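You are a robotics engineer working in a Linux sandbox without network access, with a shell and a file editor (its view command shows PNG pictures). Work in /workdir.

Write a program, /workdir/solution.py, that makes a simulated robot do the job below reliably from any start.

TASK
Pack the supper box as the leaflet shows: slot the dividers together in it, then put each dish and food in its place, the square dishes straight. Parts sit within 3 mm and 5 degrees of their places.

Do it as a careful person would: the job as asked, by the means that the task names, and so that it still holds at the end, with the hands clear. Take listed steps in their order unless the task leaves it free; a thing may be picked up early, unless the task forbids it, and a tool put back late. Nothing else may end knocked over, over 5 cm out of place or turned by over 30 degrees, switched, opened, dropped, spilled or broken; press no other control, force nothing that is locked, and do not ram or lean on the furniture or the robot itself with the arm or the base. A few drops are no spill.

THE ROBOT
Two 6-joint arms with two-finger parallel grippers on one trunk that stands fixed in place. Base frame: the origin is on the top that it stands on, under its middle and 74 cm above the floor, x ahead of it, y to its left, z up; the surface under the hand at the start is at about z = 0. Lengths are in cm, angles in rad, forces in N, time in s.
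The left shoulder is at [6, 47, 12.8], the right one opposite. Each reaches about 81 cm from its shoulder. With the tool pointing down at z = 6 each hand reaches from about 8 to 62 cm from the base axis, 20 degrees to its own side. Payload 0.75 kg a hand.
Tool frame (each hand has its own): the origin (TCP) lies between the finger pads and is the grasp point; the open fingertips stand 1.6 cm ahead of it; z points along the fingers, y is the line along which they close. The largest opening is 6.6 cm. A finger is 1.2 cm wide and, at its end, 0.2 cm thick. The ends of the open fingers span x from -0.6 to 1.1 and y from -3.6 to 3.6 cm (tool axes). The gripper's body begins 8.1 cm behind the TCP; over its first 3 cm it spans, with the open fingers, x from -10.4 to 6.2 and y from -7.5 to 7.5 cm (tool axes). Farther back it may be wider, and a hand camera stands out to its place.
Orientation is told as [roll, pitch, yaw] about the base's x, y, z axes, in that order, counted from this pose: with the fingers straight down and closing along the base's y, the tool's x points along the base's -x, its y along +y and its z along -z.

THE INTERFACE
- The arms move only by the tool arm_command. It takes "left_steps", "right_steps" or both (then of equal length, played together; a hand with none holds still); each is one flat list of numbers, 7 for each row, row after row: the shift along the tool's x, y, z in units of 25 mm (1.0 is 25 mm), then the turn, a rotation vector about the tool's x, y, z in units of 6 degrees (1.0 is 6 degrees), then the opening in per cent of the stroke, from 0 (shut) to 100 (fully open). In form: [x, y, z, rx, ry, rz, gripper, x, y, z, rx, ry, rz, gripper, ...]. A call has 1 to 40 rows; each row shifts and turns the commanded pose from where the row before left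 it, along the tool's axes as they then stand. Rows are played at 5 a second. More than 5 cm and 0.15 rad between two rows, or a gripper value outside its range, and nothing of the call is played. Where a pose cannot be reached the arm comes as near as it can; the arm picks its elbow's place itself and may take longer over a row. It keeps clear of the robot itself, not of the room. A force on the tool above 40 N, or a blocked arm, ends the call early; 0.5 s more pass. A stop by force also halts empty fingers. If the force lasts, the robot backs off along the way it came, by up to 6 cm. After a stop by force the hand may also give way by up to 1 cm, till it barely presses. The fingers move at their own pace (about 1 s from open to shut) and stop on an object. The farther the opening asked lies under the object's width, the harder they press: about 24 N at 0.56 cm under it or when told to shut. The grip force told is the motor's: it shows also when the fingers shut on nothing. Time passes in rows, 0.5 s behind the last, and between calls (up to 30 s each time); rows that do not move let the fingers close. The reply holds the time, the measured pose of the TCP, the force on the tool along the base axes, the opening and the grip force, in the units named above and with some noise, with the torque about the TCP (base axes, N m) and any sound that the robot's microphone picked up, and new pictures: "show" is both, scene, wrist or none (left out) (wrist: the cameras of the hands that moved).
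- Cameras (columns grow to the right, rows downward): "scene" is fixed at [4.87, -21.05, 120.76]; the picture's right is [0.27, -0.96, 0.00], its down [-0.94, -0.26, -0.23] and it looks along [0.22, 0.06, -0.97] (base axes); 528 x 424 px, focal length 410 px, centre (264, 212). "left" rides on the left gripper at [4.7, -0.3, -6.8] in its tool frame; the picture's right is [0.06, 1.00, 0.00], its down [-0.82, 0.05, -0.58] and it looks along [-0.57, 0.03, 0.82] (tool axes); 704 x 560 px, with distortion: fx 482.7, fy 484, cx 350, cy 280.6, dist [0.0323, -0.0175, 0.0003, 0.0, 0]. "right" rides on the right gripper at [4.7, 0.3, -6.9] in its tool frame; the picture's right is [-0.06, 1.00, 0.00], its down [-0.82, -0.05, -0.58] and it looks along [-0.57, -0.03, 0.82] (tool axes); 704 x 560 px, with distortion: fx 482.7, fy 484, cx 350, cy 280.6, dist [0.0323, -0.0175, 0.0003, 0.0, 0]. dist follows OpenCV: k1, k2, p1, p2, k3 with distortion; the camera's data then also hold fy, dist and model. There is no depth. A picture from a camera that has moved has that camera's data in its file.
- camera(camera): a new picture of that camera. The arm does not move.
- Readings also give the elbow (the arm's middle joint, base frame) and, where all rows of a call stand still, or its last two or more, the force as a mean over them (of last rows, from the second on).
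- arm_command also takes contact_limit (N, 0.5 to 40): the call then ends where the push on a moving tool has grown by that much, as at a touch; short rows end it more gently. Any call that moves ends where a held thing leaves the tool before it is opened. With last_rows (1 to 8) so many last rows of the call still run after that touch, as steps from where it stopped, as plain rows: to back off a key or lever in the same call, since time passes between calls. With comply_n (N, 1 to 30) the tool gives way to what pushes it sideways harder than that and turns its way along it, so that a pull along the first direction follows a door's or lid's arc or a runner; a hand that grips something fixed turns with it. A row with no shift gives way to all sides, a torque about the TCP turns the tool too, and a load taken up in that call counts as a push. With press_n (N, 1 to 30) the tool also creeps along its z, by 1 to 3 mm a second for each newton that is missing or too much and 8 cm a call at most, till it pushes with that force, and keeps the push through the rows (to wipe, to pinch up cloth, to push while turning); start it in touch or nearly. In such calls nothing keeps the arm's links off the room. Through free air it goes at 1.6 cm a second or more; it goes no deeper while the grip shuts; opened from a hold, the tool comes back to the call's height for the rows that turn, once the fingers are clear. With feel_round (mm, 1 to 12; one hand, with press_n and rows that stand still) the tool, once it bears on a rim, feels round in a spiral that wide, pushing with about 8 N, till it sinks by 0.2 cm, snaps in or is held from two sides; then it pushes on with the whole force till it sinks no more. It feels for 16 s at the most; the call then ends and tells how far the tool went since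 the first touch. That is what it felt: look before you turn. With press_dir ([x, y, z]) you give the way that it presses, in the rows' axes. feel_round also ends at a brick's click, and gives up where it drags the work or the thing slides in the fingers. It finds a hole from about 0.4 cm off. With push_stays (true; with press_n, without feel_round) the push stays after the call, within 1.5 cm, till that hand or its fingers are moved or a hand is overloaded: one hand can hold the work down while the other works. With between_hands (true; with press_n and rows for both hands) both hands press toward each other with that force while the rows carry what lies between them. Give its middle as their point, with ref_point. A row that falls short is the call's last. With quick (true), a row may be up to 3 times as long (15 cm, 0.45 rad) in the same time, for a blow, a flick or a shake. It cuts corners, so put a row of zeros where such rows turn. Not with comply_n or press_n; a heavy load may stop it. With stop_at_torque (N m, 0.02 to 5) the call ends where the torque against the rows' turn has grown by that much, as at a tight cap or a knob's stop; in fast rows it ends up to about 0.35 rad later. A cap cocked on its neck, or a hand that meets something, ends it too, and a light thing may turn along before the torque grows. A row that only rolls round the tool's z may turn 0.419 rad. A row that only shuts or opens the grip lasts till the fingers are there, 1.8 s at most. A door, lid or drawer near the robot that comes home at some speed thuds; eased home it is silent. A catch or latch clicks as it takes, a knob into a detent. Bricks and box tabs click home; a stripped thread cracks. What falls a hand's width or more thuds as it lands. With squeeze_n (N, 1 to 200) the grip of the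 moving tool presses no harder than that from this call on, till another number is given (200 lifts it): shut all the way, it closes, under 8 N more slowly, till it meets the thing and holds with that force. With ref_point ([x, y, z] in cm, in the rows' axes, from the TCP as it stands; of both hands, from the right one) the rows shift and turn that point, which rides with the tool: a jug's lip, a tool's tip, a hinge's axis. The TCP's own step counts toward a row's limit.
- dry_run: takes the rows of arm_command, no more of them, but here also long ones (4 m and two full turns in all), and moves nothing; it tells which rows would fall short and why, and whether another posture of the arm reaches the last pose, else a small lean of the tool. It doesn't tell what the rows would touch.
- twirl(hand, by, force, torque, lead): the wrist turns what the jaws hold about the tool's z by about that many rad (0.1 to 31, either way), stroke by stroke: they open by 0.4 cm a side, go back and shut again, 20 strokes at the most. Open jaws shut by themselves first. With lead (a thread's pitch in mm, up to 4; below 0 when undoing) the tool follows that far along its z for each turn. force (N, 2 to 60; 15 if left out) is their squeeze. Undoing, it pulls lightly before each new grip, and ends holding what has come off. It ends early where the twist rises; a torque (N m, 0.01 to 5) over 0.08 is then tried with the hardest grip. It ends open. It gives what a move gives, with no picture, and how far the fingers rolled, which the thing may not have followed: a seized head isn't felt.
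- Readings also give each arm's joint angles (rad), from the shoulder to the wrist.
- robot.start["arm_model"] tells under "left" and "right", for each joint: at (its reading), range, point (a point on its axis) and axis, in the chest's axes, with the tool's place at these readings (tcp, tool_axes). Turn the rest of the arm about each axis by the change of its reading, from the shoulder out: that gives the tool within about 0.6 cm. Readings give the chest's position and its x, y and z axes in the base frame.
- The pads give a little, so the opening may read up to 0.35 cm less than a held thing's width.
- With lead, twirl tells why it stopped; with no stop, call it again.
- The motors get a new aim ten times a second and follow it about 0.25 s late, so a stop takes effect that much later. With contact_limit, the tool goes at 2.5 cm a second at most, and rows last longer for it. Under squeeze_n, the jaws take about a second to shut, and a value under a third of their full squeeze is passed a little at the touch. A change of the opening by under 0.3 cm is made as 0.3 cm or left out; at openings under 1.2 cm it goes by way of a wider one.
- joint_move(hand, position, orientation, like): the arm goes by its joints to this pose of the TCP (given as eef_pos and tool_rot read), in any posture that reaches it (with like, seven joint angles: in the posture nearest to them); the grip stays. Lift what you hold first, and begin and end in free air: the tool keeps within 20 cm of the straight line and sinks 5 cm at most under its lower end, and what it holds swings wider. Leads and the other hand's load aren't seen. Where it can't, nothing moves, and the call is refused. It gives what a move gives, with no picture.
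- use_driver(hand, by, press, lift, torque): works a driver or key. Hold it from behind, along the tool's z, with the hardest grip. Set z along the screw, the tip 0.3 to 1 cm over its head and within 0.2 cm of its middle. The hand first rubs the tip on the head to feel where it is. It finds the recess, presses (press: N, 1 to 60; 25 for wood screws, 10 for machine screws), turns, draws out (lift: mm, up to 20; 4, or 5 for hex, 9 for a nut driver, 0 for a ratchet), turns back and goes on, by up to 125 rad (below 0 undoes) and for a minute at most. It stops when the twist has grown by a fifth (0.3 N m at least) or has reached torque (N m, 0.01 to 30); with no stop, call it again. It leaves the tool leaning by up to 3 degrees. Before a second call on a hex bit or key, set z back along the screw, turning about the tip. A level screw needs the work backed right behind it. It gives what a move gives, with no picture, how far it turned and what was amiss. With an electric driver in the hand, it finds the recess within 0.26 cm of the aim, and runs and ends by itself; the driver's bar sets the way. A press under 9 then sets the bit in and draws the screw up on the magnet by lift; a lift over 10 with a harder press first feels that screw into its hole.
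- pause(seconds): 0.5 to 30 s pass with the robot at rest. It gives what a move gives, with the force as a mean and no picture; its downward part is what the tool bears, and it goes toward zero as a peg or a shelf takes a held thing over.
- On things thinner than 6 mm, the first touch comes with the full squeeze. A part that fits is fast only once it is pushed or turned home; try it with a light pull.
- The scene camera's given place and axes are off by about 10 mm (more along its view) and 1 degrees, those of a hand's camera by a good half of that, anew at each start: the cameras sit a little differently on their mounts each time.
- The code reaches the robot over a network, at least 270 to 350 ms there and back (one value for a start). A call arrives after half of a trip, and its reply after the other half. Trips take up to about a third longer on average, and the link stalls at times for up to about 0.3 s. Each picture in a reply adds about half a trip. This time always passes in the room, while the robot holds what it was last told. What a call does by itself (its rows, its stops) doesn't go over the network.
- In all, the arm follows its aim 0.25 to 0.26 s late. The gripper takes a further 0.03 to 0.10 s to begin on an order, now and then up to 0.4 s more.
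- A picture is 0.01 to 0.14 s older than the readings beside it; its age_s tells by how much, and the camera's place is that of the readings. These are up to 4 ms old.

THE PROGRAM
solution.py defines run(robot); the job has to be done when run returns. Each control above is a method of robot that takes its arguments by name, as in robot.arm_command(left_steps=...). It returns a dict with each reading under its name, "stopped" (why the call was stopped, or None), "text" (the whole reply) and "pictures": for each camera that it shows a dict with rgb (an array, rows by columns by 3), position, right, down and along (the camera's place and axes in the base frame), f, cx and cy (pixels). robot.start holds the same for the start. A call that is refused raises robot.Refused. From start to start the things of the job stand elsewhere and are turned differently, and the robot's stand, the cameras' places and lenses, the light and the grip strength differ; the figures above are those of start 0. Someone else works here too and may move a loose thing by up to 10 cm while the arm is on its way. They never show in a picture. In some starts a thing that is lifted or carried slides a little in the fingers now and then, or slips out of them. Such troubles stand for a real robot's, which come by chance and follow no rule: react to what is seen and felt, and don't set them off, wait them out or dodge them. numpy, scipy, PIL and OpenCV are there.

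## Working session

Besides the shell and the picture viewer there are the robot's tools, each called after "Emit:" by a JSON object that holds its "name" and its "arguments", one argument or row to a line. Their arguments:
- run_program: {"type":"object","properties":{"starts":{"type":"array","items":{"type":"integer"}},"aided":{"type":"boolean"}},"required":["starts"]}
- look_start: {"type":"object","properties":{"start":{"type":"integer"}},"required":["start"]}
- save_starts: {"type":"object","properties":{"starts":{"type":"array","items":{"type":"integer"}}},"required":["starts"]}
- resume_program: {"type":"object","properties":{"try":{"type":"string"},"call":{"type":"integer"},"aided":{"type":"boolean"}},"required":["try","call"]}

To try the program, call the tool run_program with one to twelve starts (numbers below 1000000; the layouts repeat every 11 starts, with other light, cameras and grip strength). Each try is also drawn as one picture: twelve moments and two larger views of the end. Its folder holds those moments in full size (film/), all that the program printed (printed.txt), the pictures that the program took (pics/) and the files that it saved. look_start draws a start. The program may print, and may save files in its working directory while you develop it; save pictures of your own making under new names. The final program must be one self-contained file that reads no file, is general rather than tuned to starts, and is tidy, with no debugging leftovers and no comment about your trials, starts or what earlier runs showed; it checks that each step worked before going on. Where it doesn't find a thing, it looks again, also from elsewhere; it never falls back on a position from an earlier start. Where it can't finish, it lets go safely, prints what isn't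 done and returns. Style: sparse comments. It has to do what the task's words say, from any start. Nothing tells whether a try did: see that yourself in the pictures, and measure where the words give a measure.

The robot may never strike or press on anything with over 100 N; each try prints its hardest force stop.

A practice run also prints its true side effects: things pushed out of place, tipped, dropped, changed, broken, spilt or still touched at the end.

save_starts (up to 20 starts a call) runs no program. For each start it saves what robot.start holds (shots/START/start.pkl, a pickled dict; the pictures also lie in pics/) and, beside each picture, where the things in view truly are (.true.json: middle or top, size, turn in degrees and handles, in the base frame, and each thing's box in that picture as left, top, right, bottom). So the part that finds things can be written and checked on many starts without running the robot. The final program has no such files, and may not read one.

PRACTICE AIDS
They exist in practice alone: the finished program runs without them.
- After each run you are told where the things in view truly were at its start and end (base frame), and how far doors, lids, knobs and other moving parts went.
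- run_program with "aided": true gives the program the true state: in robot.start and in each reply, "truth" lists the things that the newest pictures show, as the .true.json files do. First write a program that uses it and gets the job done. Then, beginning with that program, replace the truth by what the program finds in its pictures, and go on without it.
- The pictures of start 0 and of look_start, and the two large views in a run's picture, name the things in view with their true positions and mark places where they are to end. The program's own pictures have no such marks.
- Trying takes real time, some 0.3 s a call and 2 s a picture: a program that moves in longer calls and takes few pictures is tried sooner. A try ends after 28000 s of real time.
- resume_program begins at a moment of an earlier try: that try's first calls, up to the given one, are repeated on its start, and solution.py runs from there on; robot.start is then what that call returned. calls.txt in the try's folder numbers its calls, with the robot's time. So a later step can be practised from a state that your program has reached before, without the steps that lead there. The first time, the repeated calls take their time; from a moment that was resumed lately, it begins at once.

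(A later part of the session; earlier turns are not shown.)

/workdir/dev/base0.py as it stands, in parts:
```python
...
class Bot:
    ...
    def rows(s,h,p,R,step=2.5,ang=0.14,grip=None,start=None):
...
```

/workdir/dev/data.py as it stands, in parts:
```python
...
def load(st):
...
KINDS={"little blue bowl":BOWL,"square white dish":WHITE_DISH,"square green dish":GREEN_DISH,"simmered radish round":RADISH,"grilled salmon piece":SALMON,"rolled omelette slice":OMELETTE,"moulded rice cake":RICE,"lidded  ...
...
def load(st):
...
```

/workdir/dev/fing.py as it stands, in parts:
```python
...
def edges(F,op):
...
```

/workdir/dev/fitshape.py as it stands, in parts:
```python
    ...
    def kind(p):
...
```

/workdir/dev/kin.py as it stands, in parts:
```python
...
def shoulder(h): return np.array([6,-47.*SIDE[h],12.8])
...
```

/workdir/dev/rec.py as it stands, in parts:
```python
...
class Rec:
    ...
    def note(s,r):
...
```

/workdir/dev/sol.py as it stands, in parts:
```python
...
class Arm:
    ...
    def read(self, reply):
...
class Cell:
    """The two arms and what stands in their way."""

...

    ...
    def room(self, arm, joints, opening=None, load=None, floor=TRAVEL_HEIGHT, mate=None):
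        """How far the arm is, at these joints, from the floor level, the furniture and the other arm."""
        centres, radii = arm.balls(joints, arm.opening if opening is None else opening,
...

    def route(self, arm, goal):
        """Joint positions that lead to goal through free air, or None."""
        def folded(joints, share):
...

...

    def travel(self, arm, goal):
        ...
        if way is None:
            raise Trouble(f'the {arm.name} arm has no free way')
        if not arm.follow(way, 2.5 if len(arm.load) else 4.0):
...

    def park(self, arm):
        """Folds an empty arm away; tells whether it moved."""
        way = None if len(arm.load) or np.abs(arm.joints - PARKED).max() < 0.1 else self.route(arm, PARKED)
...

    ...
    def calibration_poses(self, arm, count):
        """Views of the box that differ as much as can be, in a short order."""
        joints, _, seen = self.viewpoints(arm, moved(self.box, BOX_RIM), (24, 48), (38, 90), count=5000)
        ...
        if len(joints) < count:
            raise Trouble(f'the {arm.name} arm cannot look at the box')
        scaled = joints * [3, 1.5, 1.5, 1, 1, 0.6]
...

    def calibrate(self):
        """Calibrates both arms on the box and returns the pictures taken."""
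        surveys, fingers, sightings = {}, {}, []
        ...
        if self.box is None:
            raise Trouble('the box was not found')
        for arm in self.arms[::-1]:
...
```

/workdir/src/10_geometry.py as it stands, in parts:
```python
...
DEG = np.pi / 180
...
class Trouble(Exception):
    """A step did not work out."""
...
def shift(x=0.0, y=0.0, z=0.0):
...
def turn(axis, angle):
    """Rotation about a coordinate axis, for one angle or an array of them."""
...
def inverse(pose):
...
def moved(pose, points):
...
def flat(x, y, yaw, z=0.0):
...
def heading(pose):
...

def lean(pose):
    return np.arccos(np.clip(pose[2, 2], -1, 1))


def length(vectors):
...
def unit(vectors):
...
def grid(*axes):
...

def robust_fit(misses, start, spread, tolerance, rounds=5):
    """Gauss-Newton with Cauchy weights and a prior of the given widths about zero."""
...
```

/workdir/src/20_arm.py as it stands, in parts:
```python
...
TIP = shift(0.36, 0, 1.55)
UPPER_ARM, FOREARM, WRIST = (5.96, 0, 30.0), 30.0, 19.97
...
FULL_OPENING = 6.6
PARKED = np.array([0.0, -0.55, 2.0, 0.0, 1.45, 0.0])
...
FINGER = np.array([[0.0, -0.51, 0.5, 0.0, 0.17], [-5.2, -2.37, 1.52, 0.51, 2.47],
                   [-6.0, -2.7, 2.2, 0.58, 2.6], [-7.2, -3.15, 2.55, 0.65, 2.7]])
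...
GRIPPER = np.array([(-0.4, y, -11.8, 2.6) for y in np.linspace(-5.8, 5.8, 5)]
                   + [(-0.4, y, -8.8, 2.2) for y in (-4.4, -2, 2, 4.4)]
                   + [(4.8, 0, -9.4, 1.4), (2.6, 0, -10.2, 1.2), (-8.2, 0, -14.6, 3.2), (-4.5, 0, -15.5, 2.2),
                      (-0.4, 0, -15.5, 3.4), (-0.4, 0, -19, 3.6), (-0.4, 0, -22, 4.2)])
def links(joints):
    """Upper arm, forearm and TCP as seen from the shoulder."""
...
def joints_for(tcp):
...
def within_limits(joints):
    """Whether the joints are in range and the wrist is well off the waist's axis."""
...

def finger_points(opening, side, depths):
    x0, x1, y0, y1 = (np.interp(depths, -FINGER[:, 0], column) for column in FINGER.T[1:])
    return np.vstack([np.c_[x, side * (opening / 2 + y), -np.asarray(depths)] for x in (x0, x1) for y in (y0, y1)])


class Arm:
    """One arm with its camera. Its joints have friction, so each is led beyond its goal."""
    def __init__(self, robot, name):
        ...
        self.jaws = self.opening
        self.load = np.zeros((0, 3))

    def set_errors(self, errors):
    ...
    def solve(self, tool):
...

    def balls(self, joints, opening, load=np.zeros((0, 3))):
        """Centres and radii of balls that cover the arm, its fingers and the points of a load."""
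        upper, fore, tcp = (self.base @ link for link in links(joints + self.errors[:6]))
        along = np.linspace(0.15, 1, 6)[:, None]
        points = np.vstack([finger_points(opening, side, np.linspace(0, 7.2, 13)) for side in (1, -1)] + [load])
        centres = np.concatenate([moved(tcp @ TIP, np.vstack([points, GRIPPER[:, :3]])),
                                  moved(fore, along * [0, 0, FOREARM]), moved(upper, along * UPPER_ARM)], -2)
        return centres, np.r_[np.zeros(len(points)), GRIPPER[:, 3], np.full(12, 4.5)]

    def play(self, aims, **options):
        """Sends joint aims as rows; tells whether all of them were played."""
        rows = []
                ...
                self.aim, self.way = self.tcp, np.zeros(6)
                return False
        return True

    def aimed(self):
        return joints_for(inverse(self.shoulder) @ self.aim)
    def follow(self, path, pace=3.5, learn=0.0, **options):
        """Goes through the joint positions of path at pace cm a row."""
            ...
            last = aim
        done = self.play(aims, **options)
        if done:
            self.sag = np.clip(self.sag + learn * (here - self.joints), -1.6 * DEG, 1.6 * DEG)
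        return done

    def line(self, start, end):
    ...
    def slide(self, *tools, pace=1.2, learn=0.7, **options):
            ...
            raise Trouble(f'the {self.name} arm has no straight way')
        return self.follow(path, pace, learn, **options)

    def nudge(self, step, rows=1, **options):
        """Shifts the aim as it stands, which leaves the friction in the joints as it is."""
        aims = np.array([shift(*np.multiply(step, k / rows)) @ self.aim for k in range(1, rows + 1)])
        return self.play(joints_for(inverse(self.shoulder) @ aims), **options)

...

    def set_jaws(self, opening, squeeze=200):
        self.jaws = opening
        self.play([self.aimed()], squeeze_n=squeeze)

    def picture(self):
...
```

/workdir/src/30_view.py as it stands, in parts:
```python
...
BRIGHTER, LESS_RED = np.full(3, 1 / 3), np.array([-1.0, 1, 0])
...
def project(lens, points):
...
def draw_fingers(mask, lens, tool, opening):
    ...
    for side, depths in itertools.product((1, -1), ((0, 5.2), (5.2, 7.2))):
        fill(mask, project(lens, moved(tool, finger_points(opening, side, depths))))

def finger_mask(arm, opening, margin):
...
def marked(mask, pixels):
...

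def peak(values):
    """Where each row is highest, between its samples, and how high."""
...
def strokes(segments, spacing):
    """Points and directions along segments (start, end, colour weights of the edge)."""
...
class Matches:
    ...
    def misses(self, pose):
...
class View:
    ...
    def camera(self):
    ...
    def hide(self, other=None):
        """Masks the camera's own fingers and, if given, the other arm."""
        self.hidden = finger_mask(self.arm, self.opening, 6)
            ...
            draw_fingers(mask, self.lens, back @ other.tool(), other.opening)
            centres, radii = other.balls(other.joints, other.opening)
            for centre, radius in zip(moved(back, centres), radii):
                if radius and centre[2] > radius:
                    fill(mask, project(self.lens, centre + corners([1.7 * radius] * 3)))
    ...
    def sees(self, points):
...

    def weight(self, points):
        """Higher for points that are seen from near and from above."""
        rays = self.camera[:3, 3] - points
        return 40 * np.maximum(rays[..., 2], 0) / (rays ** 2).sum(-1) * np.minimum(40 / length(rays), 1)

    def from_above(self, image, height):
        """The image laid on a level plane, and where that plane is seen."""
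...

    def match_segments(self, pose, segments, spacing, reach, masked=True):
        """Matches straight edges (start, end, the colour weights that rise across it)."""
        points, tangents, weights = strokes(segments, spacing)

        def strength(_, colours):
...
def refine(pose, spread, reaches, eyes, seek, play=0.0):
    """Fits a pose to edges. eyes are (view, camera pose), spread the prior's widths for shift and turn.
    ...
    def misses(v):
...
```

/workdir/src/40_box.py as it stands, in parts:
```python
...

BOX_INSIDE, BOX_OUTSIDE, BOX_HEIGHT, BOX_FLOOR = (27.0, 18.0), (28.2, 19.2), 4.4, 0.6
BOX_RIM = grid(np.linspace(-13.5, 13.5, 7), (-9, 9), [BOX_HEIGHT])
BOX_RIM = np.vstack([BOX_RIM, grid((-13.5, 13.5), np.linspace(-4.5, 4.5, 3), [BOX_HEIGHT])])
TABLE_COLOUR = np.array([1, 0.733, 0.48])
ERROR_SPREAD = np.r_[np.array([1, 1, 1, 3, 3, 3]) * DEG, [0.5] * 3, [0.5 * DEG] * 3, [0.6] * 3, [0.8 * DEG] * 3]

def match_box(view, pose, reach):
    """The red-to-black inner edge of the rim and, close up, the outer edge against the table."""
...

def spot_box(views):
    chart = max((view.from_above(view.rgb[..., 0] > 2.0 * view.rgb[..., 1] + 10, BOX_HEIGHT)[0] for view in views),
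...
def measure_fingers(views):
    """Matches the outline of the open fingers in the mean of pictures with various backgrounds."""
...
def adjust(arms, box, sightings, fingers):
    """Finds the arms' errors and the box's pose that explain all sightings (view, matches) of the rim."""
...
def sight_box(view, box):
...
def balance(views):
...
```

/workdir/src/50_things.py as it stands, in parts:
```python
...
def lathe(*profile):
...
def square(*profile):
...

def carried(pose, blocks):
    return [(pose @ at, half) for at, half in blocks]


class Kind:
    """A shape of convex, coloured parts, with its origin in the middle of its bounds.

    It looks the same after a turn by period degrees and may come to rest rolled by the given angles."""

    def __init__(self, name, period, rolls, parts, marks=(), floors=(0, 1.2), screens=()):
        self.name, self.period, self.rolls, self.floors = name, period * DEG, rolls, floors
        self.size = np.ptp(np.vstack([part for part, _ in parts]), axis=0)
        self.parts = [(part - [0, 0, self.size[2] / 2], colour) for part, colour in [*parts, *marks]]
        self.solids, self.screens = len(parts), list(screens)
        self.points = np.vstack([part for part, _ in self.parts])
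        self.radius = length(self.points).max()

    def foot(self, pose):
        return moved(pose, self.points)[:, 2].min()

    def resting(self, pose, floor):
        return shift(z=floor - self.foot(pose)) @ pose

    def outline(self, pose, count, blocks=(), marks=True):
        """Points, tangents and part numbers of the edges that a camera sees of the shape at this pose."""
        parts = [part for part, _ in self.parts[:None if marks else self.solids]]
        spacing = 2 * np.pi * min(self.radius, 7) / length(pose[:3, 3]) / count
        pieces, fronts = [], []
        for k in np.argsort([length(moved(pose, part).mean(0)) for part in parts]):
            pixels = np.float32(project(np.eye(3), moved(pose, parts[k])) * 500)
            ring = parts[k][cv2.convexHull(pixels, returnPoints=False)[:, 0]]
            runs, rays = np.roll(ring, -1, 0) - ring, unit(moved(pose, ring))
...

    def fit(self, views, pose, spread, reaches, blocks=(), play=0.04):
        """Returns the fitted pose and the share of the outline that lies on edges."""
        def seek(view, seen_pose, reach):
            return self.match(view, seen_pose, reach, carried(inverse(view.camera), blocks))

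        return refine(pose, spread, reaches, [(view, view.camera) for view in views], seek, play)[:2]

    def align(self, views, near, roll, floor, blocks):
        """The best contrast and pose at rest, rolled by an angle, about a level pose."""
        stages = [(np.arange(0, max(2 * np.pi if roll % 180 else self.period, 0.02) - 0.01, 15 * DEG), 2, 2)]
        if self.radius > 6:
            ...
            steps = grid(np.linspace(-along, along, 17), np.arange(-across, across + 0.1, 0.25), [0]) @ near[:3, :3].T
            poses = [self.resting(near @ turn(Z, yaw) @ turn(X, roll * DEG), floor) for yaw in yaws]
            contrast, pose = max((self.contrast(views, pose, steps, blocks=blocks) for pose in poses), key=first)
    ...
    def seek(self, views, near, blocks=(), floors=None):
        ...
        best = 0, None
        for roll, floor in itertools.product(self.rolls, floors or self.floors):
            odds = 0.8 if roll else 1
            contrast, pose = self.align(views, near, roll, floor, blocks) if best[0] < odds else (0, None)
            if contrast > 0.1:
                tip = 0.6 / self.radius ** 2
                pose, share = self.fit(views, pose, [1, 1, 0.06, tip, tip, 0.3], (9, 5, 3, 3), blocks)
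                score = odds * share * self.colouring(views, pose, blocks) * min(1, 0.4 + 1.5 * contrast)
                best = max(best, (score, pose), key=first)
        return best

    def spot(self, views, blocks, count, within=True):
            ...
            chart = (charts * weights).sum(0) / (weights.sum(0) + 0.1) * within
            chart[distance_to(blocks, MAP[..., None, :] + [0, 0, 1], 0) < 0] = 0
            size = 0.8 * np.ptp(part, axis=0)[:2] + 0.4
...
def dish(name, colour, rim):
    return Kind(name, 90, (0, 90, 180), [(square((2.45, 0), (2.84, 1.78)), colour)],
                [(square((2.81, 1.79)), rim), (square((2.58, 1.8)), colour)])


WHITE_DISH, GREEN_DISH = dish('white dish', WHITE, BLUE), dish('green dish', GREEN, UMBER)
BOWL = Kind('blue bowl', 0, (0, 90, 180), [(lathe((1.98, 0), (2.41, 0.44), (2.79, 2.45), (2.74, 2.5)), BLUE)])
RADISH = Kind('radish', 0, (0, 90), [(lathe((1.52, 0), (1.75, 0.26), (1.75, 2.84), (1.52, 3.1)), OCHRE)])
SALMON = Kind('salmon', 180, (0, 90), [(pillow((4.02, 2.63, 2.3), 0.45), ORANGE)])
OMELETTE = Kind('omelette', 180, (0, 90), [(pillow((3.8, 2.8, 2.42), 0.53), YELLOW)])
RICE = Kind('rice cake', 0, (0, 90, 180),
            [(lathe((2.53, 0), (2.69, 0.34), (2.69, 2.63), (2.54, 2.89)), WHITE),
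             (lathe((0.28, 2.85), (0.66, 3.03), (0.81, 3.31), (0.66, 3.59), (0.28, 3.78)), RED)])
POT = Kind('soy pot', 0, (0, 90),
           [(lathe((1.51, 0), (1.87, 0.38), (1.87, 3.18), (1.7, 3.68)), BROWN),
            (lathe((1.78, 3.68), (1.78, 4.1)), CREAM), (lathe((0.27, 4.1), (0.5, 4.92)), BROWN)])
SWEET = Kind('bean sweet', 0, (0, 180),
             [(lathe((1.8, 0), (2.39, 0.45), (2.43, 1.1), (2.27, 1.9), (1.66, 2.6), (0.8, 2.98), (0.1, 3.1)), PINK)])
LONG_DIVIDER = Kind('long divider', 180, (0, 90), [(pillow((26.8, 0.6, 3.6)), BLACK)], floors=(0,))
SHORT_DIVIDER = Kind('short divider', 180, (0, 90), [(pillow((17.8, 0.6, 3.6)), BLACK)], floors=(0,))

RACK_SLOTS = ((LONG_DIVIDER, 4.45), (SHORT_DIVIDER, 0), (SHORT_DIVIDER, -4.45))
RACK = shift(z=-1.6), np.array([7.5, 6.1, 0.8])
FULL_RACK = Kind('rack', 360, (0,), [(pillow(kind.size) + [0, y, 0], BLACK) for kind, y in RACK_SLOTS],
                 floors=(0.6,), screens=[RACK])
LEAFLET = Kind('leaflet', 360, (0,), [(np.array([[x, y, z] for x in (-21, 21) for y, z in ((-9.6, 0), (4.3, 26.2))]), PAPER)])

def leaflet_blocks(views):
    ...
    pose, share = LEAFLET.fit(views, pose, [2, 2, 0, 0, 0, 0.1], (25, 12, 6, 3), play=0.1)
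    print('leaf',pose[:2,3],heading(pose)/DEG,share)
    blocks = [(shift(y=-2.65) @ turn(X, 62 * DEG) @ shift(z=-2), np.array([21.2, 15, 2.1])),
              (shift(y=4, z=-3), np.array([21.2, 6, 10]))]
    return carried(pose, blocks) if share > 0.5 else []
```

```bash
cd /workdir && cat > /tmp/a.py <<'E'
exec(open('/workdir/dev/data.py').read())
for st in range(11):
    D=pickle.load(open(sorted(glob.glob(f'/workdir/runs/*_start{st}/views.pkl'))[-1],'rb'))
    print(st,' '.join('%s(%d,%d%s)'%(t['name'].split()[-2][:4]+t['name'].split()[-1][:3],*t['centre'][:2],',h%d'%t['size'][2] if t['name'] not in KINDS else (',T%d'%t['tilt'] if t['tilt'] else '')) for t in D['things'] if ' ' in t['name'] and not any(w in t['name'] for w in ('divider','box','board'))))
E
python3 /tmp/a.py; cat start0/pics/*scene.json | head -c 600
```

```text
0 bluebow(11,3) whitdis(3,16) greedis(17,17) radirou(49,-35) salmpie(47,-42) omelsli(29,-63) ricecak(20,-58) soypot(35,-45) beanswe(42,-61) plumjar(68,44,h8) seasjar(67,35,h9) vinebot(68,-65,h20) shaljar(67,-75,h9)
1 bluebow(24,20) whitdis(11,18) greedis(19,37) radirou(41,-46) salmpie(26,-26) omelsli(49,-29) ricecak(25,-42) soypot(33,-21) beanswe(24,-34) vinebot(73,-50,h20) shaljar(72,-60,h9) seasjar(72,50,h9)
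2 bluebow(12,27) whitdis(28,7) greedis(12,6) radirou(20,-49) salmpie(49,-37) omelsli(45,-27) ricecak(44,-55) soypot(25,-60,T90) beanswe(15,-36) plumjar(68,44,h8) seasjar(67,35,h9) shaljar(67,-75,h9) vinebot(68,-65,h20)
3 bluebow(50,-5) whitdis(14,10) greedis(21,32) radirou(58,-54,T90) salmpie(36,-46) omelsli(47,-63) ricecak(24,-35) soypot(52,-33,T90) beanswe(48,-50) plumjar(73,44,h8) seasjar(72,35,h9) vinebot(73,-65,h20) shaljar(72,-75,h9)
4 bluebow(25,11) whitdis(31,27) greedis(14,31) radirou(16,-37) salmpie(36,-41) omelsli(35,-58) ricecak(42,-50,T19) soypot(44,-36) beanswe(18,-29) seasjar(67,40,h9) plumjar(68,49,h8) vinebot(68,-60,h20) shaljar(67,-70,h9)
5 bluebow(8,6) whitdis(55,8) greedis(16,19) radirou(29,-62) salmpie(46,-20) omelsli(18,-33) ricecak(45,-27) soypot(45,-36) beanswe(18,-41) plumjar(68,44,h8) seasjar(67,35,h9) vinebot(68,-65,h20) shaljar(67,-75,h9)
6 bluebow(44,36) whitdis(19,14) greedis(19,33) radirou(40,-56) salmpie(55,-14) omelsli(42,-30) ricecak(21,-28) soypot(24,-51) beanswe(50,-28) seasjar(72,40,h9) vinebot(73,-60,h20) shaljar(72,-70,h9)
7 bluebow(50,-12) whitdis(67,17) greedis(14,22) radirou(26,-32) salmpie(54,-28) omelsli(33,-52) ricecak(25,-51) soypot(51,-45) beanswe(49,-36) vinebot(73,-60,h20) seasjar(72,40,h9) plumjar(73,49,h8)
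8 bluebow(30,25) whitdis(15,30) greedis(23,40) radirou(45,-29) salmpie(49,-6) omelsli(20,-15) ricecak(39,-17) soypot(38,-28) beanswe(20,-36) vinebot(68,-45,h20) shaljar(67,-55,h9)
9 bluebow(28,18) whitdis(22,30) greedis(25,46) radirou(23,-37) salmpie(49,-16) omelsli(33,-19,T25) ricecak(42,-25) soypot(52,-29) beanswe(31,-45) seasjar(72,50,h9) vinebot(73,-50,h20) shaljar(72,-60,h9) plumjar(73,59,h8)
10 bluebow(20,6) whitdis(14,25) greedis(61,13) radirou(53,-39) salmpie(53,-19) omelsli(24,-34) ricecak(29,-49) soypot(37,-45) beanswe(23,-41) vinebot(73,-65,h20) seasjar(72,35,h9)
{"position": [4.87, -21.05, 120.76], "right": [0.2667, -0.9638, 0.0], "down": [-0.9372, -0.2593, -0.2333], "along": [0.2248, 0.0622, -0.9724], "f": 409.5, "cx": 264.0, "cy": 212.0, "age_s": 0.119}
```

```bash
cd /workdir && python3 - <<'E'
import re
def sub(p,pairs):
    s=open(p).read()
    for a,b in pairs:
        assert a in s,(p,a)
        s=s.replace(a,b)
    open(p,'w').write(s)
sub('src/10_geometry.py',[('''def robust_fit(''','''def carried(pose, blocks):
    return [(pose @ at, half) for at, half in blocks]


def block(x, y, z, *half):
    """A box from its middle and three half sizes, or an upright cylinder from a radius and a half height."""
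    return shift(x, y, z), np.array(half, float)


def distance_to(blocks, centres, radii=0.0):
    """The least distance of each set of balls from the blocks."""
    least = np.full(centres.shape[:-2], np.inf)
    for pose, half in blocks:
        local = np.abs(moved(inverse(pose), centres))
        beyond = (local if len(half) == 3 else np.stack([length(local[..., :2]), local[..., 2]], -1)) - half
        least = np.minimum(least, (length(np.maximum(beyond, 0)) + np.minimum(beyond.max(-1), 0) - radii).min(-1))
    return least


def blocked(blocks, eyes, points):
    """For each eye and point, whether a block lies between them."""
    hit = np.zeros(np.broadcast_shapes(eyes.shape, points.shape)[:-1], bool)
    for pose, half in blocks:
        half = half if len(half) == 3 else half[[0, 0, 1]] * [0.9, 0.9, 1]
        start, end = moved(inverse(pose), eyes), moved(inverse(pose), points)
        times = (np.array([-half, half]).reshape(2, *[1] * hit.ndim, 3) - start) / (end - start + 1e-9)
        hit |= np.maximum(times.min(0).max(-1), 0) < np.minimum(times.max(0).min(-1), 0.99)
    return hit


def robust_fit('''),
('''def lean(''','''def level(pose):
    return flat(*pose[:2, 3], heading(pose))


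def lean('''),
])
sub('src/20_arm.py',[('''def finger_points(opening, side, depths):
    x0, x1, y0, y1 = (np.interp(depths, -FINGER[:, 0], column) for column in FINGER.T[1:])
    return np.vstack([np.c_[x, side * (opening / 2 + y), -np.asarray(depths)] for x in (x0, x1) for y in (y0, y1)])
''','''def finger_points(opening, sides, depths, across=2):
    x0, x1, y0, y1 = (np.interp(depths, -FINGER[:, 0], column) for column in FINGER.T[1:])
    return np.vstack([np.c_[x, side * (opening / 2 + y), -np.asarray(depths)]
                      for side in sides for x in np.linspace(x0, x1, across) for y in (y0, y1)])


def hand_balls(opening):
    points = finger_points(opening, (1, -1), np.linspace(0, 7.2, 7))
    return np.vstack([points, GRIPPER[:, :3]]), np.r_[np.zeros(len(points)), GRIPPER[:, 3]]
'''),
('''    def balls(self, joints, opening, load=np.zeros((0, 3))):
        """Centres and radii of balls that cover the arm, its fingers and the points of a load."""
        upper, fore, tcp = (self.base @ link for link in links(joints + self.errors[:6]))
        along = np.linspace(0.15, 1, 6)[:, None]
        points = np.vstack([finger_points(opening, side, np.linspace(0, 7.2, 13)) for side in (1, -1)] + [load])
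        centres = np.concatenate([moved(tcp @ TIP, np.vstack([points, GRIPPER[:, :3]])),
                                  moved(fore, along * [0, 0, FOREARM]), moved(upper, along * UPPER_ARM)], -2)
        return centres, np.r_[np.zeros(len(points)), GRIPPER[:, 3], np.full(12, 4.5)]
''','''    def balls(self, joints=None):
        """Centres and radii of balls that cover the load, the hand, the forearm and the upper arm."""
        upper, fore, tcp = (self.base @ link
                            for link in links((self.joints if joints is None else joints) + self.errors[:6]))
        along, (hand, radii) = np.linspace(0.15, 1, 6)[:, None], hand_balls(self.opening)
        load = moved(self.hold, self.held.kind.hull) if self.held else np.zeros((0, 3))
        centres = np.concatenate([moved(tcp @ TIP, np.vstack([load, hand])),
                                  moved(fore, along * [0, 0, FOREARM]), moved(upper, along * UPPER_ARM)], -2)
        return centres, np.r_[np.zeros(len(load)), radii, np.full(12, 4.5)]
'''),
("        self.load = np.zeros((0, 3))\n","        self.held, self.hold = None, None\n        self.gain = np.full(3, 1 / 150)\n"),
('''        return self.follow(path, pace, learn, **options)

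''','''        self.follow(path, pace, learn, **options)

'''),
('''        done = self.play(aims, **options)
        if done:
            self.sag = np.clip(self.sag + learn * (here - self.joints), -1.6 * DEG, 1.6 * DEG)
        return done
''','''        self.play(aims, **options)
        self.sag = np.clip(self.sag + learn * (here - self.joints), -1.6 * DEG, 1.6 * DEG)
'''),
('''as rows; tells whether all of them were played."""''','''as rows."""'''),
('''                return False
        return True

    def aimed''','''                raise Trouble(f'the {self.name} arm was stopped ({self.reply["stopped"] or "out of reach"})')

    def aimed'''),
("        return self.play(joints_for(","        self.play(joints_for("),
('''    def set_jaws(self, opening, squeeze=200):
        self.jaws = opening
        self.play([self.aimed()], squeeze_n=squeeze)
''','''    def set_jaws(self, opening, squeeze=200):
        self.jaws = opening
        self.play([self.aimed()] * 2, squeeze_n=squeeze)
'''),
])
sub('src/30_view.py',[("finger_points(opening, side, depths)","finger_points(opening, [side], depths)"),
('''        """Masks the camera's own fingers and, if given, the other arm."""''','''        """Masks the camera's own fingers and, if the other arm is given, both arms."""'''),
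('''            centres, radii = other.balls(other.joints, other.opening)
            for centre, radius in zip(moved(back, centres), radii):
''','''            centres, radii = (np.concatenate([theirs, own[-12:]])
                              for theirs, own in zip(other.balls(), self.arm.balls(self.joints)))
            for centre, radius in zip(moved(back, centres), radii):
'''),
('''    def match_segments(self, pose, segments, spacing, reach, masked=True):
        """Matches straight edges (start, end, the colour weights that rise across it)."""
        points, tangents, weights = strokes(segments, spacing)
''','''    def match_segments(self, pose, segments, spacing, reach, blocks=(), masked=True):
        """Matches straight edges (start, end, the colour weights that rise across it)."""
        outline = strokes(segments, spacing)
        points, tangents, weights = (part[~blocked(blocks, inverse(pose)[None, :3, 3], outline[0])] for part in outline)
'''),
])
s=open('src/40_box.py').read()
a=s.index('def match_box'); b=s.index('def spot_box')
s=s[:a]+'''def match_box(view, pose, reach, blocks=(), divided=False):
    """The red-to-black edges of the rim and the dividers and, close up, the rim against the table."""
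    eye, segments = inverse(pose)[:3, 3], []
    for side in range(4):
        spin = turn(Z, side * np.pi / 2)
        far, wide = (13.51, 9.0) if side % 2 == 0 else (9.0, 13.51)
        out = spin[:3, 0] @ eye
        lines = [(far + 0.03, 4.38, LESS_RED) if out > far else (far, 4.29, LESS_RED)]
        if reach < 10 and out < far + 0.5:
            lines.append((far + 0.585, 4.38, BRIGHTER))
        if divided:
            lines += [(x - 0.3, 4.2, LESS_RED) for x in ((0,) if side % 2 else (-4.6, 4.6)) if out > x]
        segments += [(*moved(spin, np.array([[x, wide - 0.5, z], [x, 0.5 - wide, z]])), tone) for x, z, tone in lines]
    return view.match_segments(pose, segments, 0.6 if length(eye) > 22 else 0.3, reach, blocks)


'''+s[b:]
s=s.replace("TABLE_COLOUR =","BOX_WALLS = [wall for way in (1, -1) for wall in (block(13.8 * way, 0, 2.2, 0.3, 9.6, 2.2),\n                                                   block(0, 9.3 * way, 2.2, 14.1, 0.3, 2.2))]\nTABLE_COLOUR =")
s=s.replace("BOX_INSIDE, BOX_OUTSIDE, BOX_HEIGHT, BOX_FLOOR = (27.0, 18.0), (28.2, 19.2), 4.4, 0.6","BOX_INSIDE, BOX_HEIGHT, BOX_FLOOR = (27.0, 18.0), 4.4, 0.6")
open('src/40_box.py','w').write(s)
sub('src/50_things.py',[('''def carried(pose, blocks):
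    return [(pose @ at, half) for at, half in blocks]


''',''),
('''    It looks the same after a turn by period degrees and may come to rest rolled by the given angles."""

    def __init__(self, name, period, rolls, parts, marks=(), floors=(0, 1.2), screens=()):
        self.name, self.period, self.rolls, self.floors = name, period * DEG, rolls, floors
''','''    It looks the same after a turn by period degrees, and may lie in one of the falls (attitude, odds)."""

    def __init__(self, name, period, falls, parts, marks=(), walls=0, floors=(0, 1.2), screens=()):
        self.name, self.period, self.floors = name, period * DEG, floors
        self.rests = [(np.eye(4), 1), *falls]
'''),
('''        self.radius = length(self.points).max()
''','''        self.radius = length(self.points).max()
        x, y, z = self.size / 2
        self.hull = grid(np.linspace(-x, x, int(x) + 2), (-y, y), (-z, z))
        self.blocks = [block(0, 0, 0, x, y, z) if period else block(0, 0, 0, x, z)]
        if walls:
            self.blocks = [(turn(Z, k * 2 * np.pi / walls) @ shift(x - 0.16), np.array([0.16, x * np.tan(np.pi / walls), z]))
                           for k in range(walls)]
'''),
("def align(self, views, near, roll, floor, blocks):","def align(self, views, near, attitude, floor, blocks):"),
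("at rest, rolled by an angle, about","at rest in an attitude, about"),
("max(2 * np.pi if roll % 180 else self.period, 0.02)","max(self.period if abs(attitude[2, 2]) > 0.5 else 2 * np.pi, 0.02)"),
("turn(X, roll * DEG), floor)","attitude, floor)"),
('''        for roll, floor in itertools.product(self.rolls, floors or self.floors):
            odds = 0.8 if roll else 1
            contrast, pose = self.align(views, near, roll, floor, blocks) if best[0] < odds else (0, None)
            if contrast > 0.1:
                tip = 0.6 / self.radius ** 2
                pose, share = self.fit(views, pose, [1, 1, 0.06, tip, tip, 0.3], (9, 5, 3, 3), blocks)
                score = odds * share * self.colouring(views, pose, blocks) * min(1, 0.4 + 1.5 * contrast)
                best = max(best, (score, pose), key=first)
        return best
''','''        for (attitude, odds), floor in itertools.product(self.rests, floors or self.floors):
            contrast, pose = self.align(views, near, attitude, floor, blocks) if best[0] < odds else (0, None)
            if contrast > 0.1:
                score, pose = self.confirm(views, pose, blocks)
                best = max(best, (odds * score, pose), key=first)
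        return best
'''),
('''    def align(self''','''    def confirm(self, views, pose, blocks):
        """Fits the shape at rest close to a pose; returns a score up to 1 and the pose."""
        tip = 0.6 / self.radius ** 2
        pose, share = self.fit(views, pose, [1, 1, 0.06, tip, tip, 0.3], (9, 5, 3, 3), blocks)
        contrast, _ = self.contrast(views, pose, np.zeros((1, 3)), blocks=blocks)
        return share * self.colouring(views, pose, blocks) * min(1, 0.4 + 1.5 * contrast), pose

    def align(self'''),
('''    def fit(self, views, pose, spread, reaches, blocks=(), play=0.04):
        """Returns the fitted pose and the share of the outline that lies on edges."""
        def seek(view, seen_pose, reach):
            return self.match(view, seen_pose, reach, carried(inverse(view.camera), blocks))

        return refine(pose, spread, reaches, [(view, view.camera) for view in views], seek, play)[:2]
''','''    def fit(self, views, pose, spread, reaches, blocks=(), play=0.04, cameras=None):
        """Returns the fitted pose and the share of the outline that lies on edges."""
        eyes = dict(zip(views, cameras or [view.camera for view in views]))

        def seek(view, seen_pose, reach):
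            return self.match(view, seen_pose, reach, carried(inverse(eyes[view]), blocks))

        return refine(pose, spread, reaches, list(eyes.items()), seek, play)[:2]
'''),
("MAP[..., None, :] + [0, 0, 1], 0)","MAP[..., None, :] + [0, 0, 1.5])"),
("    return Kind(name, 90, (0, 90, 180),","    return Kind(name, 90, [(ON_SIDE, 0.6), (UPSIDE_DOWN, 0.65)],"),
("(square((2.58, 1.8)), colour)])","(square((2.58, 1.8)), colour)], walls=4)"),
("WHITE_DISH, GREEN_DISH =","ON_SIDE, ON_END, UPSIDE_DOWN = turn(X, np.pi / 2), turn(Y, np.pi / 2), turn(X, np.pi)\nWHITE_DISH, GREEN_DISH ="),
("0, (0, 90, 180), [(lathe((1.98, 0), (2.41, 0.44), (2.79, 2.45), (2.74, 2.5)), BLUE)])","0, [(ON_SIDE, 0.7), (UPSIDE_DOWN, 0.8)],\n            [(lathe((1.98, 0), (2.41, 0.44), (2.79, 2.45), (2.74, 2.5)), BLUE)], walls=8)"),
("'radish', 0, (0, 90)","'radish', 0, [(ON_SIDE, 0.95)]"),("'salmon', 180, (0, 90)","'salmon', 180, [(ON_SIDE, 0.85), (ON_END, 0.85)]"),
("'omelette', 180, (0, 90)","'omelette', 180, [(ON_SIDE, 0.85), (ON_END, 0.85)]"),("'rice cake', 0, (0, 90, 180)","'rice cake', 0, [(ON_SIDE, 0.8), (UPSIDE_DOWN, 0.7)]"),
("'soy pot', 0, (0, 90)","'soy pot', 0, [(ON_SIDE, 0.95)]"),("'bean sweet', 0, (0, 180)","'bean sweet', 0, [(UPSIDE_DOWN, 0.8)]"),
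("180, (0, 90), [(pillow((26.8","180, [(ON_SIDE, 0.9)], [(pillow((26.8"),("180, (0, 90), [(pillow((17.8","180, [(ON_SIDE, 0.9)], [(pillow((17.8"),
("BLACK)], floors=(0,))","BLACK)], floors=(0, 0.6))"),
("'rack', 360, (0,)","'rack', 360, []"),("'leaflet', 360, (0,)","'leaflet', 360, []"),
("RACK = shift(z=-1.6), np.array([7.5, 6.1, 0.8])","RACK = block(0, 0, -1.6, 7.5, 6.1, 0.8)"),
("LEAFLET = Kind","BOARD = Kind('board', 180, [], [(pillow((25, 17, 1.2), 0.2), CREAM)], floors=(0,))\nLEAFLET = Kind"),
("    print('leaf',pose[:2,3],heading(pose)/DEG,share)\n",""),
("(shift(y=4, z=-3), np.array([21.2, 6, 10]))]","block(0, 4, -3, 21.2, 6, 10)]"),
])
E
cat > src/60_motion.py <<'E'

# ---------------------------------------------------------------- moving and looking

TRAVEL_HEIGHT = 7.0
POLE = [block(0, 0, 60, 2.5, 60), block(0, 0, 2, 5, 2.5)]
STANDS = [part for y in (47, -47) for part in (block(6, y, 8, 5.5, 8), block(6, y, 1, 9.7, 1.5))]
BACK_OF_TABLE = [block(66, 0, 14, 17, 90, 14)]
PANTRY_CORNERS = [block(74, 52, 5, 10, 20, 5), block(74, -62, 10, 10, 21, 10.5)]
TABLE = grid(np.arange(2, 72, 4), np.arange(-70, 54, 4), [1.5])


class Cell:
    """The two arms and what stands in their way."""

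    def __init__(self, robot):
        self.arms = [Arm(robot, 'left'), Arm(robot, 'right')]
        self.random = np.random.default_rng(0)
        self.furniture = BACK_OF_TABLE
        self.box = None

    def other(self, arm):
        return self.arms[arm is self.arms[0]]

    def nearer(self, point):
        return sorted(self.arms, key=lambda arm: length(arm.shoulder[:3, 3] - point))

    def room(self, arm, joints, floor=TRAVEL_HEIGHT, mate=None):
        """How far the arm is, at these joints, from the floor level, the furniture and the other arm."""
        centres, radii = arm.balls(joints)
        room = np.minimum(distance_to(self.furniture + POLE, centres, radii) - 1.5,
                          distance_to(STANDS, centres[..., :-6, :], radii[:-6]) - 1)
        others, sizes = self.other(arm).balls(mate)
        squares = ((centres ** 2).sum(-1)[..., None] + (others ** 2).sum(-1)[..., None, :]
                   - 2 * centres @ np.swapaxes(others, -1, -2))
        room = np.minimum(room, (np.sqrt(np.abs(squares)) - radii[:, None] - sizes).min((-1, -2)) - 2)
        return np.minimum(room, (centres[..., 2] - radii).min(-1) - floor)

    def route(self, arm, goal):
        """Joint positions that lead to goal through free air, or None."""
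        def folded(joints, share):
            return joints + share * (PARKED - joints) * [0, 1, 1, 1, 1, 0]

        start = arm.joints
        needed = max(min(0, self.room(arm, np.array([start, goal])).min() - 0.2), -1.3)
        middle = (start + goal) / 2
        ways = [[]] + [[folded(middle, share)] for share in (0.15, 0.3, 0.6)]
        ways += [[folded(start, share), folded(goal, share)] for share in (0.2, 0.5, 1)]
        ways += [[middle + self.random.normal(0, 0.45, 6) * [1, 0.6, 0.6, 1, 1, 2]] for _ in range(60)]
        for way in ways:
            stops = [start, *way, goal]
            joints = np.vstack([np.linspace(a, b, int(np.abs(b - a).max() / 0.06) + 4)[1:]
                                for a, b in zip(stops, stops[1:])])
            if within_limits(joints[2:]).all() and self.room(arm, joints).min() > needed:
                return stops[1:]
        return None

    def travel(self, arm, goal):
        way = self.route(arm, goal)
        if way is None and self.park(self.other(arm)):
            way = self.route(arm, goal)
        if way is None:
            raise Trouble(f'the {arm.name} arm has no free way')
        arm.follow(way, 2.5 if arm.held else 4.0)

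    def park(self, arm):
        """Folds an empty arm away; tells whether it moved."""
        way = None if arm.held or np.abs(arm.joints - PARKED).max() < 0.1 else self.route(arm, PARKED)
        if way:
            arm.follow(way, 4.0)
        return bool(way)

    def viewpoints(self, arm, points, distance, elevation, blocks=(), count=1500, targets=None):
        """Random joint positions that aim the camera at the targets, with the points that each sees."""
        targets = points.mean(0)[None] if targets is None else targets
        azimuth, roll = self.random.uniform(-np.pi, np.pi, (2, count))
        cameras = turn(Z, azimuth) @ turn(Y, np.pi / 2 + self.random.uniform(*elevation, count) * DEG) @ turn(Z, roll)
        cameras[:, :3, 3] = (self.random.choice(targets, count)
                             - self.random.uniform(*distance, (count, 1)) * cameras[:, :3, 2])
        cameras = cameras @ turn(X, -self.random.uniform(0.02, 0.25, count))
        joints = arm.solve(cameras @ inverse(arm.mount))
        joints, cameras = joints[within_limits(joints)], cameras[within_limits(joints)]
        seen = ~marked(finger_mask(arm, FULL_OPENING, 20), project(arm.lens, moved(inverse(cameras), points)))
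        eyes = cameras[:, None, :3, 3]
        seen &= ~blocked([*blocks, *POLE], eyes, points[None])
        centres, radii = self.other(arm).balls()
        for centre, radius in zip(centres[radii > 0], radii[radii > 0]):
            part = np.clip(((centre - eyes) * (points - eyes)).sum(2) / ((points - eyes) ** 2).sum(2), 0, 1)
            seen &= length(eyes + part[..., None] * (points - eyes) - centre) > radius + 0.5
        return joints, cameras, seen

    def snap(self, arm):
        view = arm.picture()
        view.hide(self.other(arm))
        return view

    def visit(self, arm, joints, costs):
        """Takes a picture from the cheapest of the joint positions that can be reached."""
        order = np.argsort(costs)[:150]
        order = order[np.isfinite(costs[order])]
        for k in order[self.room(arm, joints[order]) > 0.5][:4] if len(order) else ():
            if self.route(arm, joints[k]):
                arm.jaws = FULL_OPENING
                self.travel(arm, joints[k])
                return self.snap(arm)
        return None

    def look(self, arm, points, distance, elevation, blocks=(), unlike=None):
        """Takes a picture of the points, from another side than the view unlike; None if it cannot."""
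        joints, cameras, seen = self.viewpoints(arm, points, distance, elevation, [*blocks, *self.furniture])
        rays = cameras[:, :3, 3] - points.mean(0)
        costs = 10 * (1 - seen.mean(1)) + 0.25 * length(joints - arm.joints) + 0.06 * length(rays)
        if unlike:
            costs += 4 * np.maximum(unit(rays) @ unit(unlike.camera[:3, 3] - points.mean(0)), 0.3)
        return self.visit(arm, joints, np.where(seen.mean(1) > 0.4, costs, np.inf))

    def survey(self, count, views=()):
        """Adds pictures from high up, count for each arm, of the parts of the table seen least."""
        views = list(views)
        for arm in self.arms:
            self.park(self.other(arm))
            side = TABLE[TABLE[:, 1] * np.sign(arm.shoulder[1, 3]) > -12]
            for _ in range(count):
                joints, cameras, seen = self.viewpoints(arm, side, (38, 56), (50, 90), count=3000, targets=side)
                lack = np.maximum(1 - sum(view.weight(side) * view.sees(side) for view in views), 0.05)
                gain = np.minimum(view_weight(cameras[:, None, :3, 3] - side) * seen, lack).sum(1)
                views += filter(None, [self.visit(arm, joints, 2 * length(joints - arm.joints) - gain)])
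        return views

    def calibration_poses(self, arm, count):
        """Views of the box that differ as much as can be, in a short order."""
        joints, _, seen = self.viewpoints(arm, moved(self.box, BOX_RIM), (24, 48), (38, 90), self.furniture, 5000)
        joints = joints[np.argsort(-seen.mean(1))[:max((seen.mean(1) > 0.7).sum(), 60)][:400]]
        joints = joints[self.room(arm, joints) > 3]
        if len(joints) < count:
            raise Trouble(f'the {arm.name} arm cannot look at the box')
        scaled = joints * [3, 1.5, 1.5, 1, 1, 0.6]
        chosen = [0]
        while len(chosen) < count:
            chosen.append(length(scaled[:, None] - scaled[chosen]).min(1).argmax())
        poses, rest = [arm.joints], list(joints[chosen])
        while rest:
            poses.append(rest.pop(length(np.array(rest) - poses[-1]).argmin()))
        return poses[1:]

    def calibrate(self):
        """Calibrates both arms on the box and returns the pictures taken."""
        views, sightings = self.survey(3), []
        fingers = {arm: measure_fingers([view for view in views if view.arm is arm]) for arm in self.arms}
        self.box = spot_box(views)
        if self.box is None:
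            raise Trouble('the box was not found')
        for arm in self.arms[::-1]:
            self.park(self.other(arm))
            for joints in self.calibration_poses(arm, 10):
                self.travel(arm, joints)
                views.append(self.snap(arm))
                sighting = sight_box(views[-1], self.box)
                if sighting:
                    sightings.append(sighting)
                    self.box = adjust([arm], self.box, [s for s in sightings if s[0].arm is arm], fingers)
            own = [view for view in views if view.arm is arm]
            fingers[arm] = measure_fingers(own)
            balance(own)
        self.box = adjust(self.arms, self.box, sightings, fingers)
        note('calibrated', self.box, len(sightings), max(np.median(np.abs(m.misses(inverse(v.camera) @ self.box))) for v, m in sightings))
        return views
E
python3 - <<'E'
p='/workdir/src/30_view.py'; s=open(p).read()
a=s.index('    def weight(self'); b=s.index('    def from_above')
s=s[:a]+'''    def weight(self, points):
        return view_weight(self.camera[:3, 3] - points)

'''+s[b:]
s=s.replace('''def peak(values)''','''def view_weight(rays):
    """Higher for rays to a camera that is near and overhead."""
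    return 40 * np.maximum(rays[..., 2], 0) / (rays ** 2).sum(-1) * np.minimum(40 / length(rays), 1)


def peak(values)''')
open(p,'w').write(s)
E
python3 -c "
import pickle;s=pickle.load(open('/workdir/shots/0/start.pkl','rb'));print([j['range'] for j in s['arm_model']['left']['joints']] if 'joints' in s['arm_model']['left'] else s['arm_model']['left'])"
```

```text
{'at': [0.00209, -0.06597, 0.0, 1.73224, -0.00192, 1.49173, -0.00384], 'range': [[-3.05433, 3.05433], [-1.81514, 1.22173], [0.0, 0.0], [0.03491, 3.10669], [-3.05433, 3.05433], [-1.8326, 2.19911], [-3.05433, 3.05433]], 'point': [[6.0, 47.0, -4.8], [6.0, 47.0, 0.0], [6.0, 47.0, 0.0], [9.97, 46.99, 30.33], [29.87, 46.95, 28.42], [39.83, 46.93, 27.47], [39.66, 46.95, 16.99]], 'axis': [[0.0, 0.0, -1.0], [0.002, 1.0, 0.0], [0.0, 0.0, 0.0], [0.002, 1.0, 0.0], [-0.9954, 0.002, 0.0954], [0.0022, 1.0, 0.0018], [0.0165, -0.0019, 0.9999]], 'slides': [False, False, False, False, False, False, False], 'tcp': [39.51, 46.97, 7.5], 'tool_axes': [[-0.9999, 0.0052, 0.0157], [0.0052, 1.0, 0.0018], [-0.0157, 0.0019, -0.9999]]}
```

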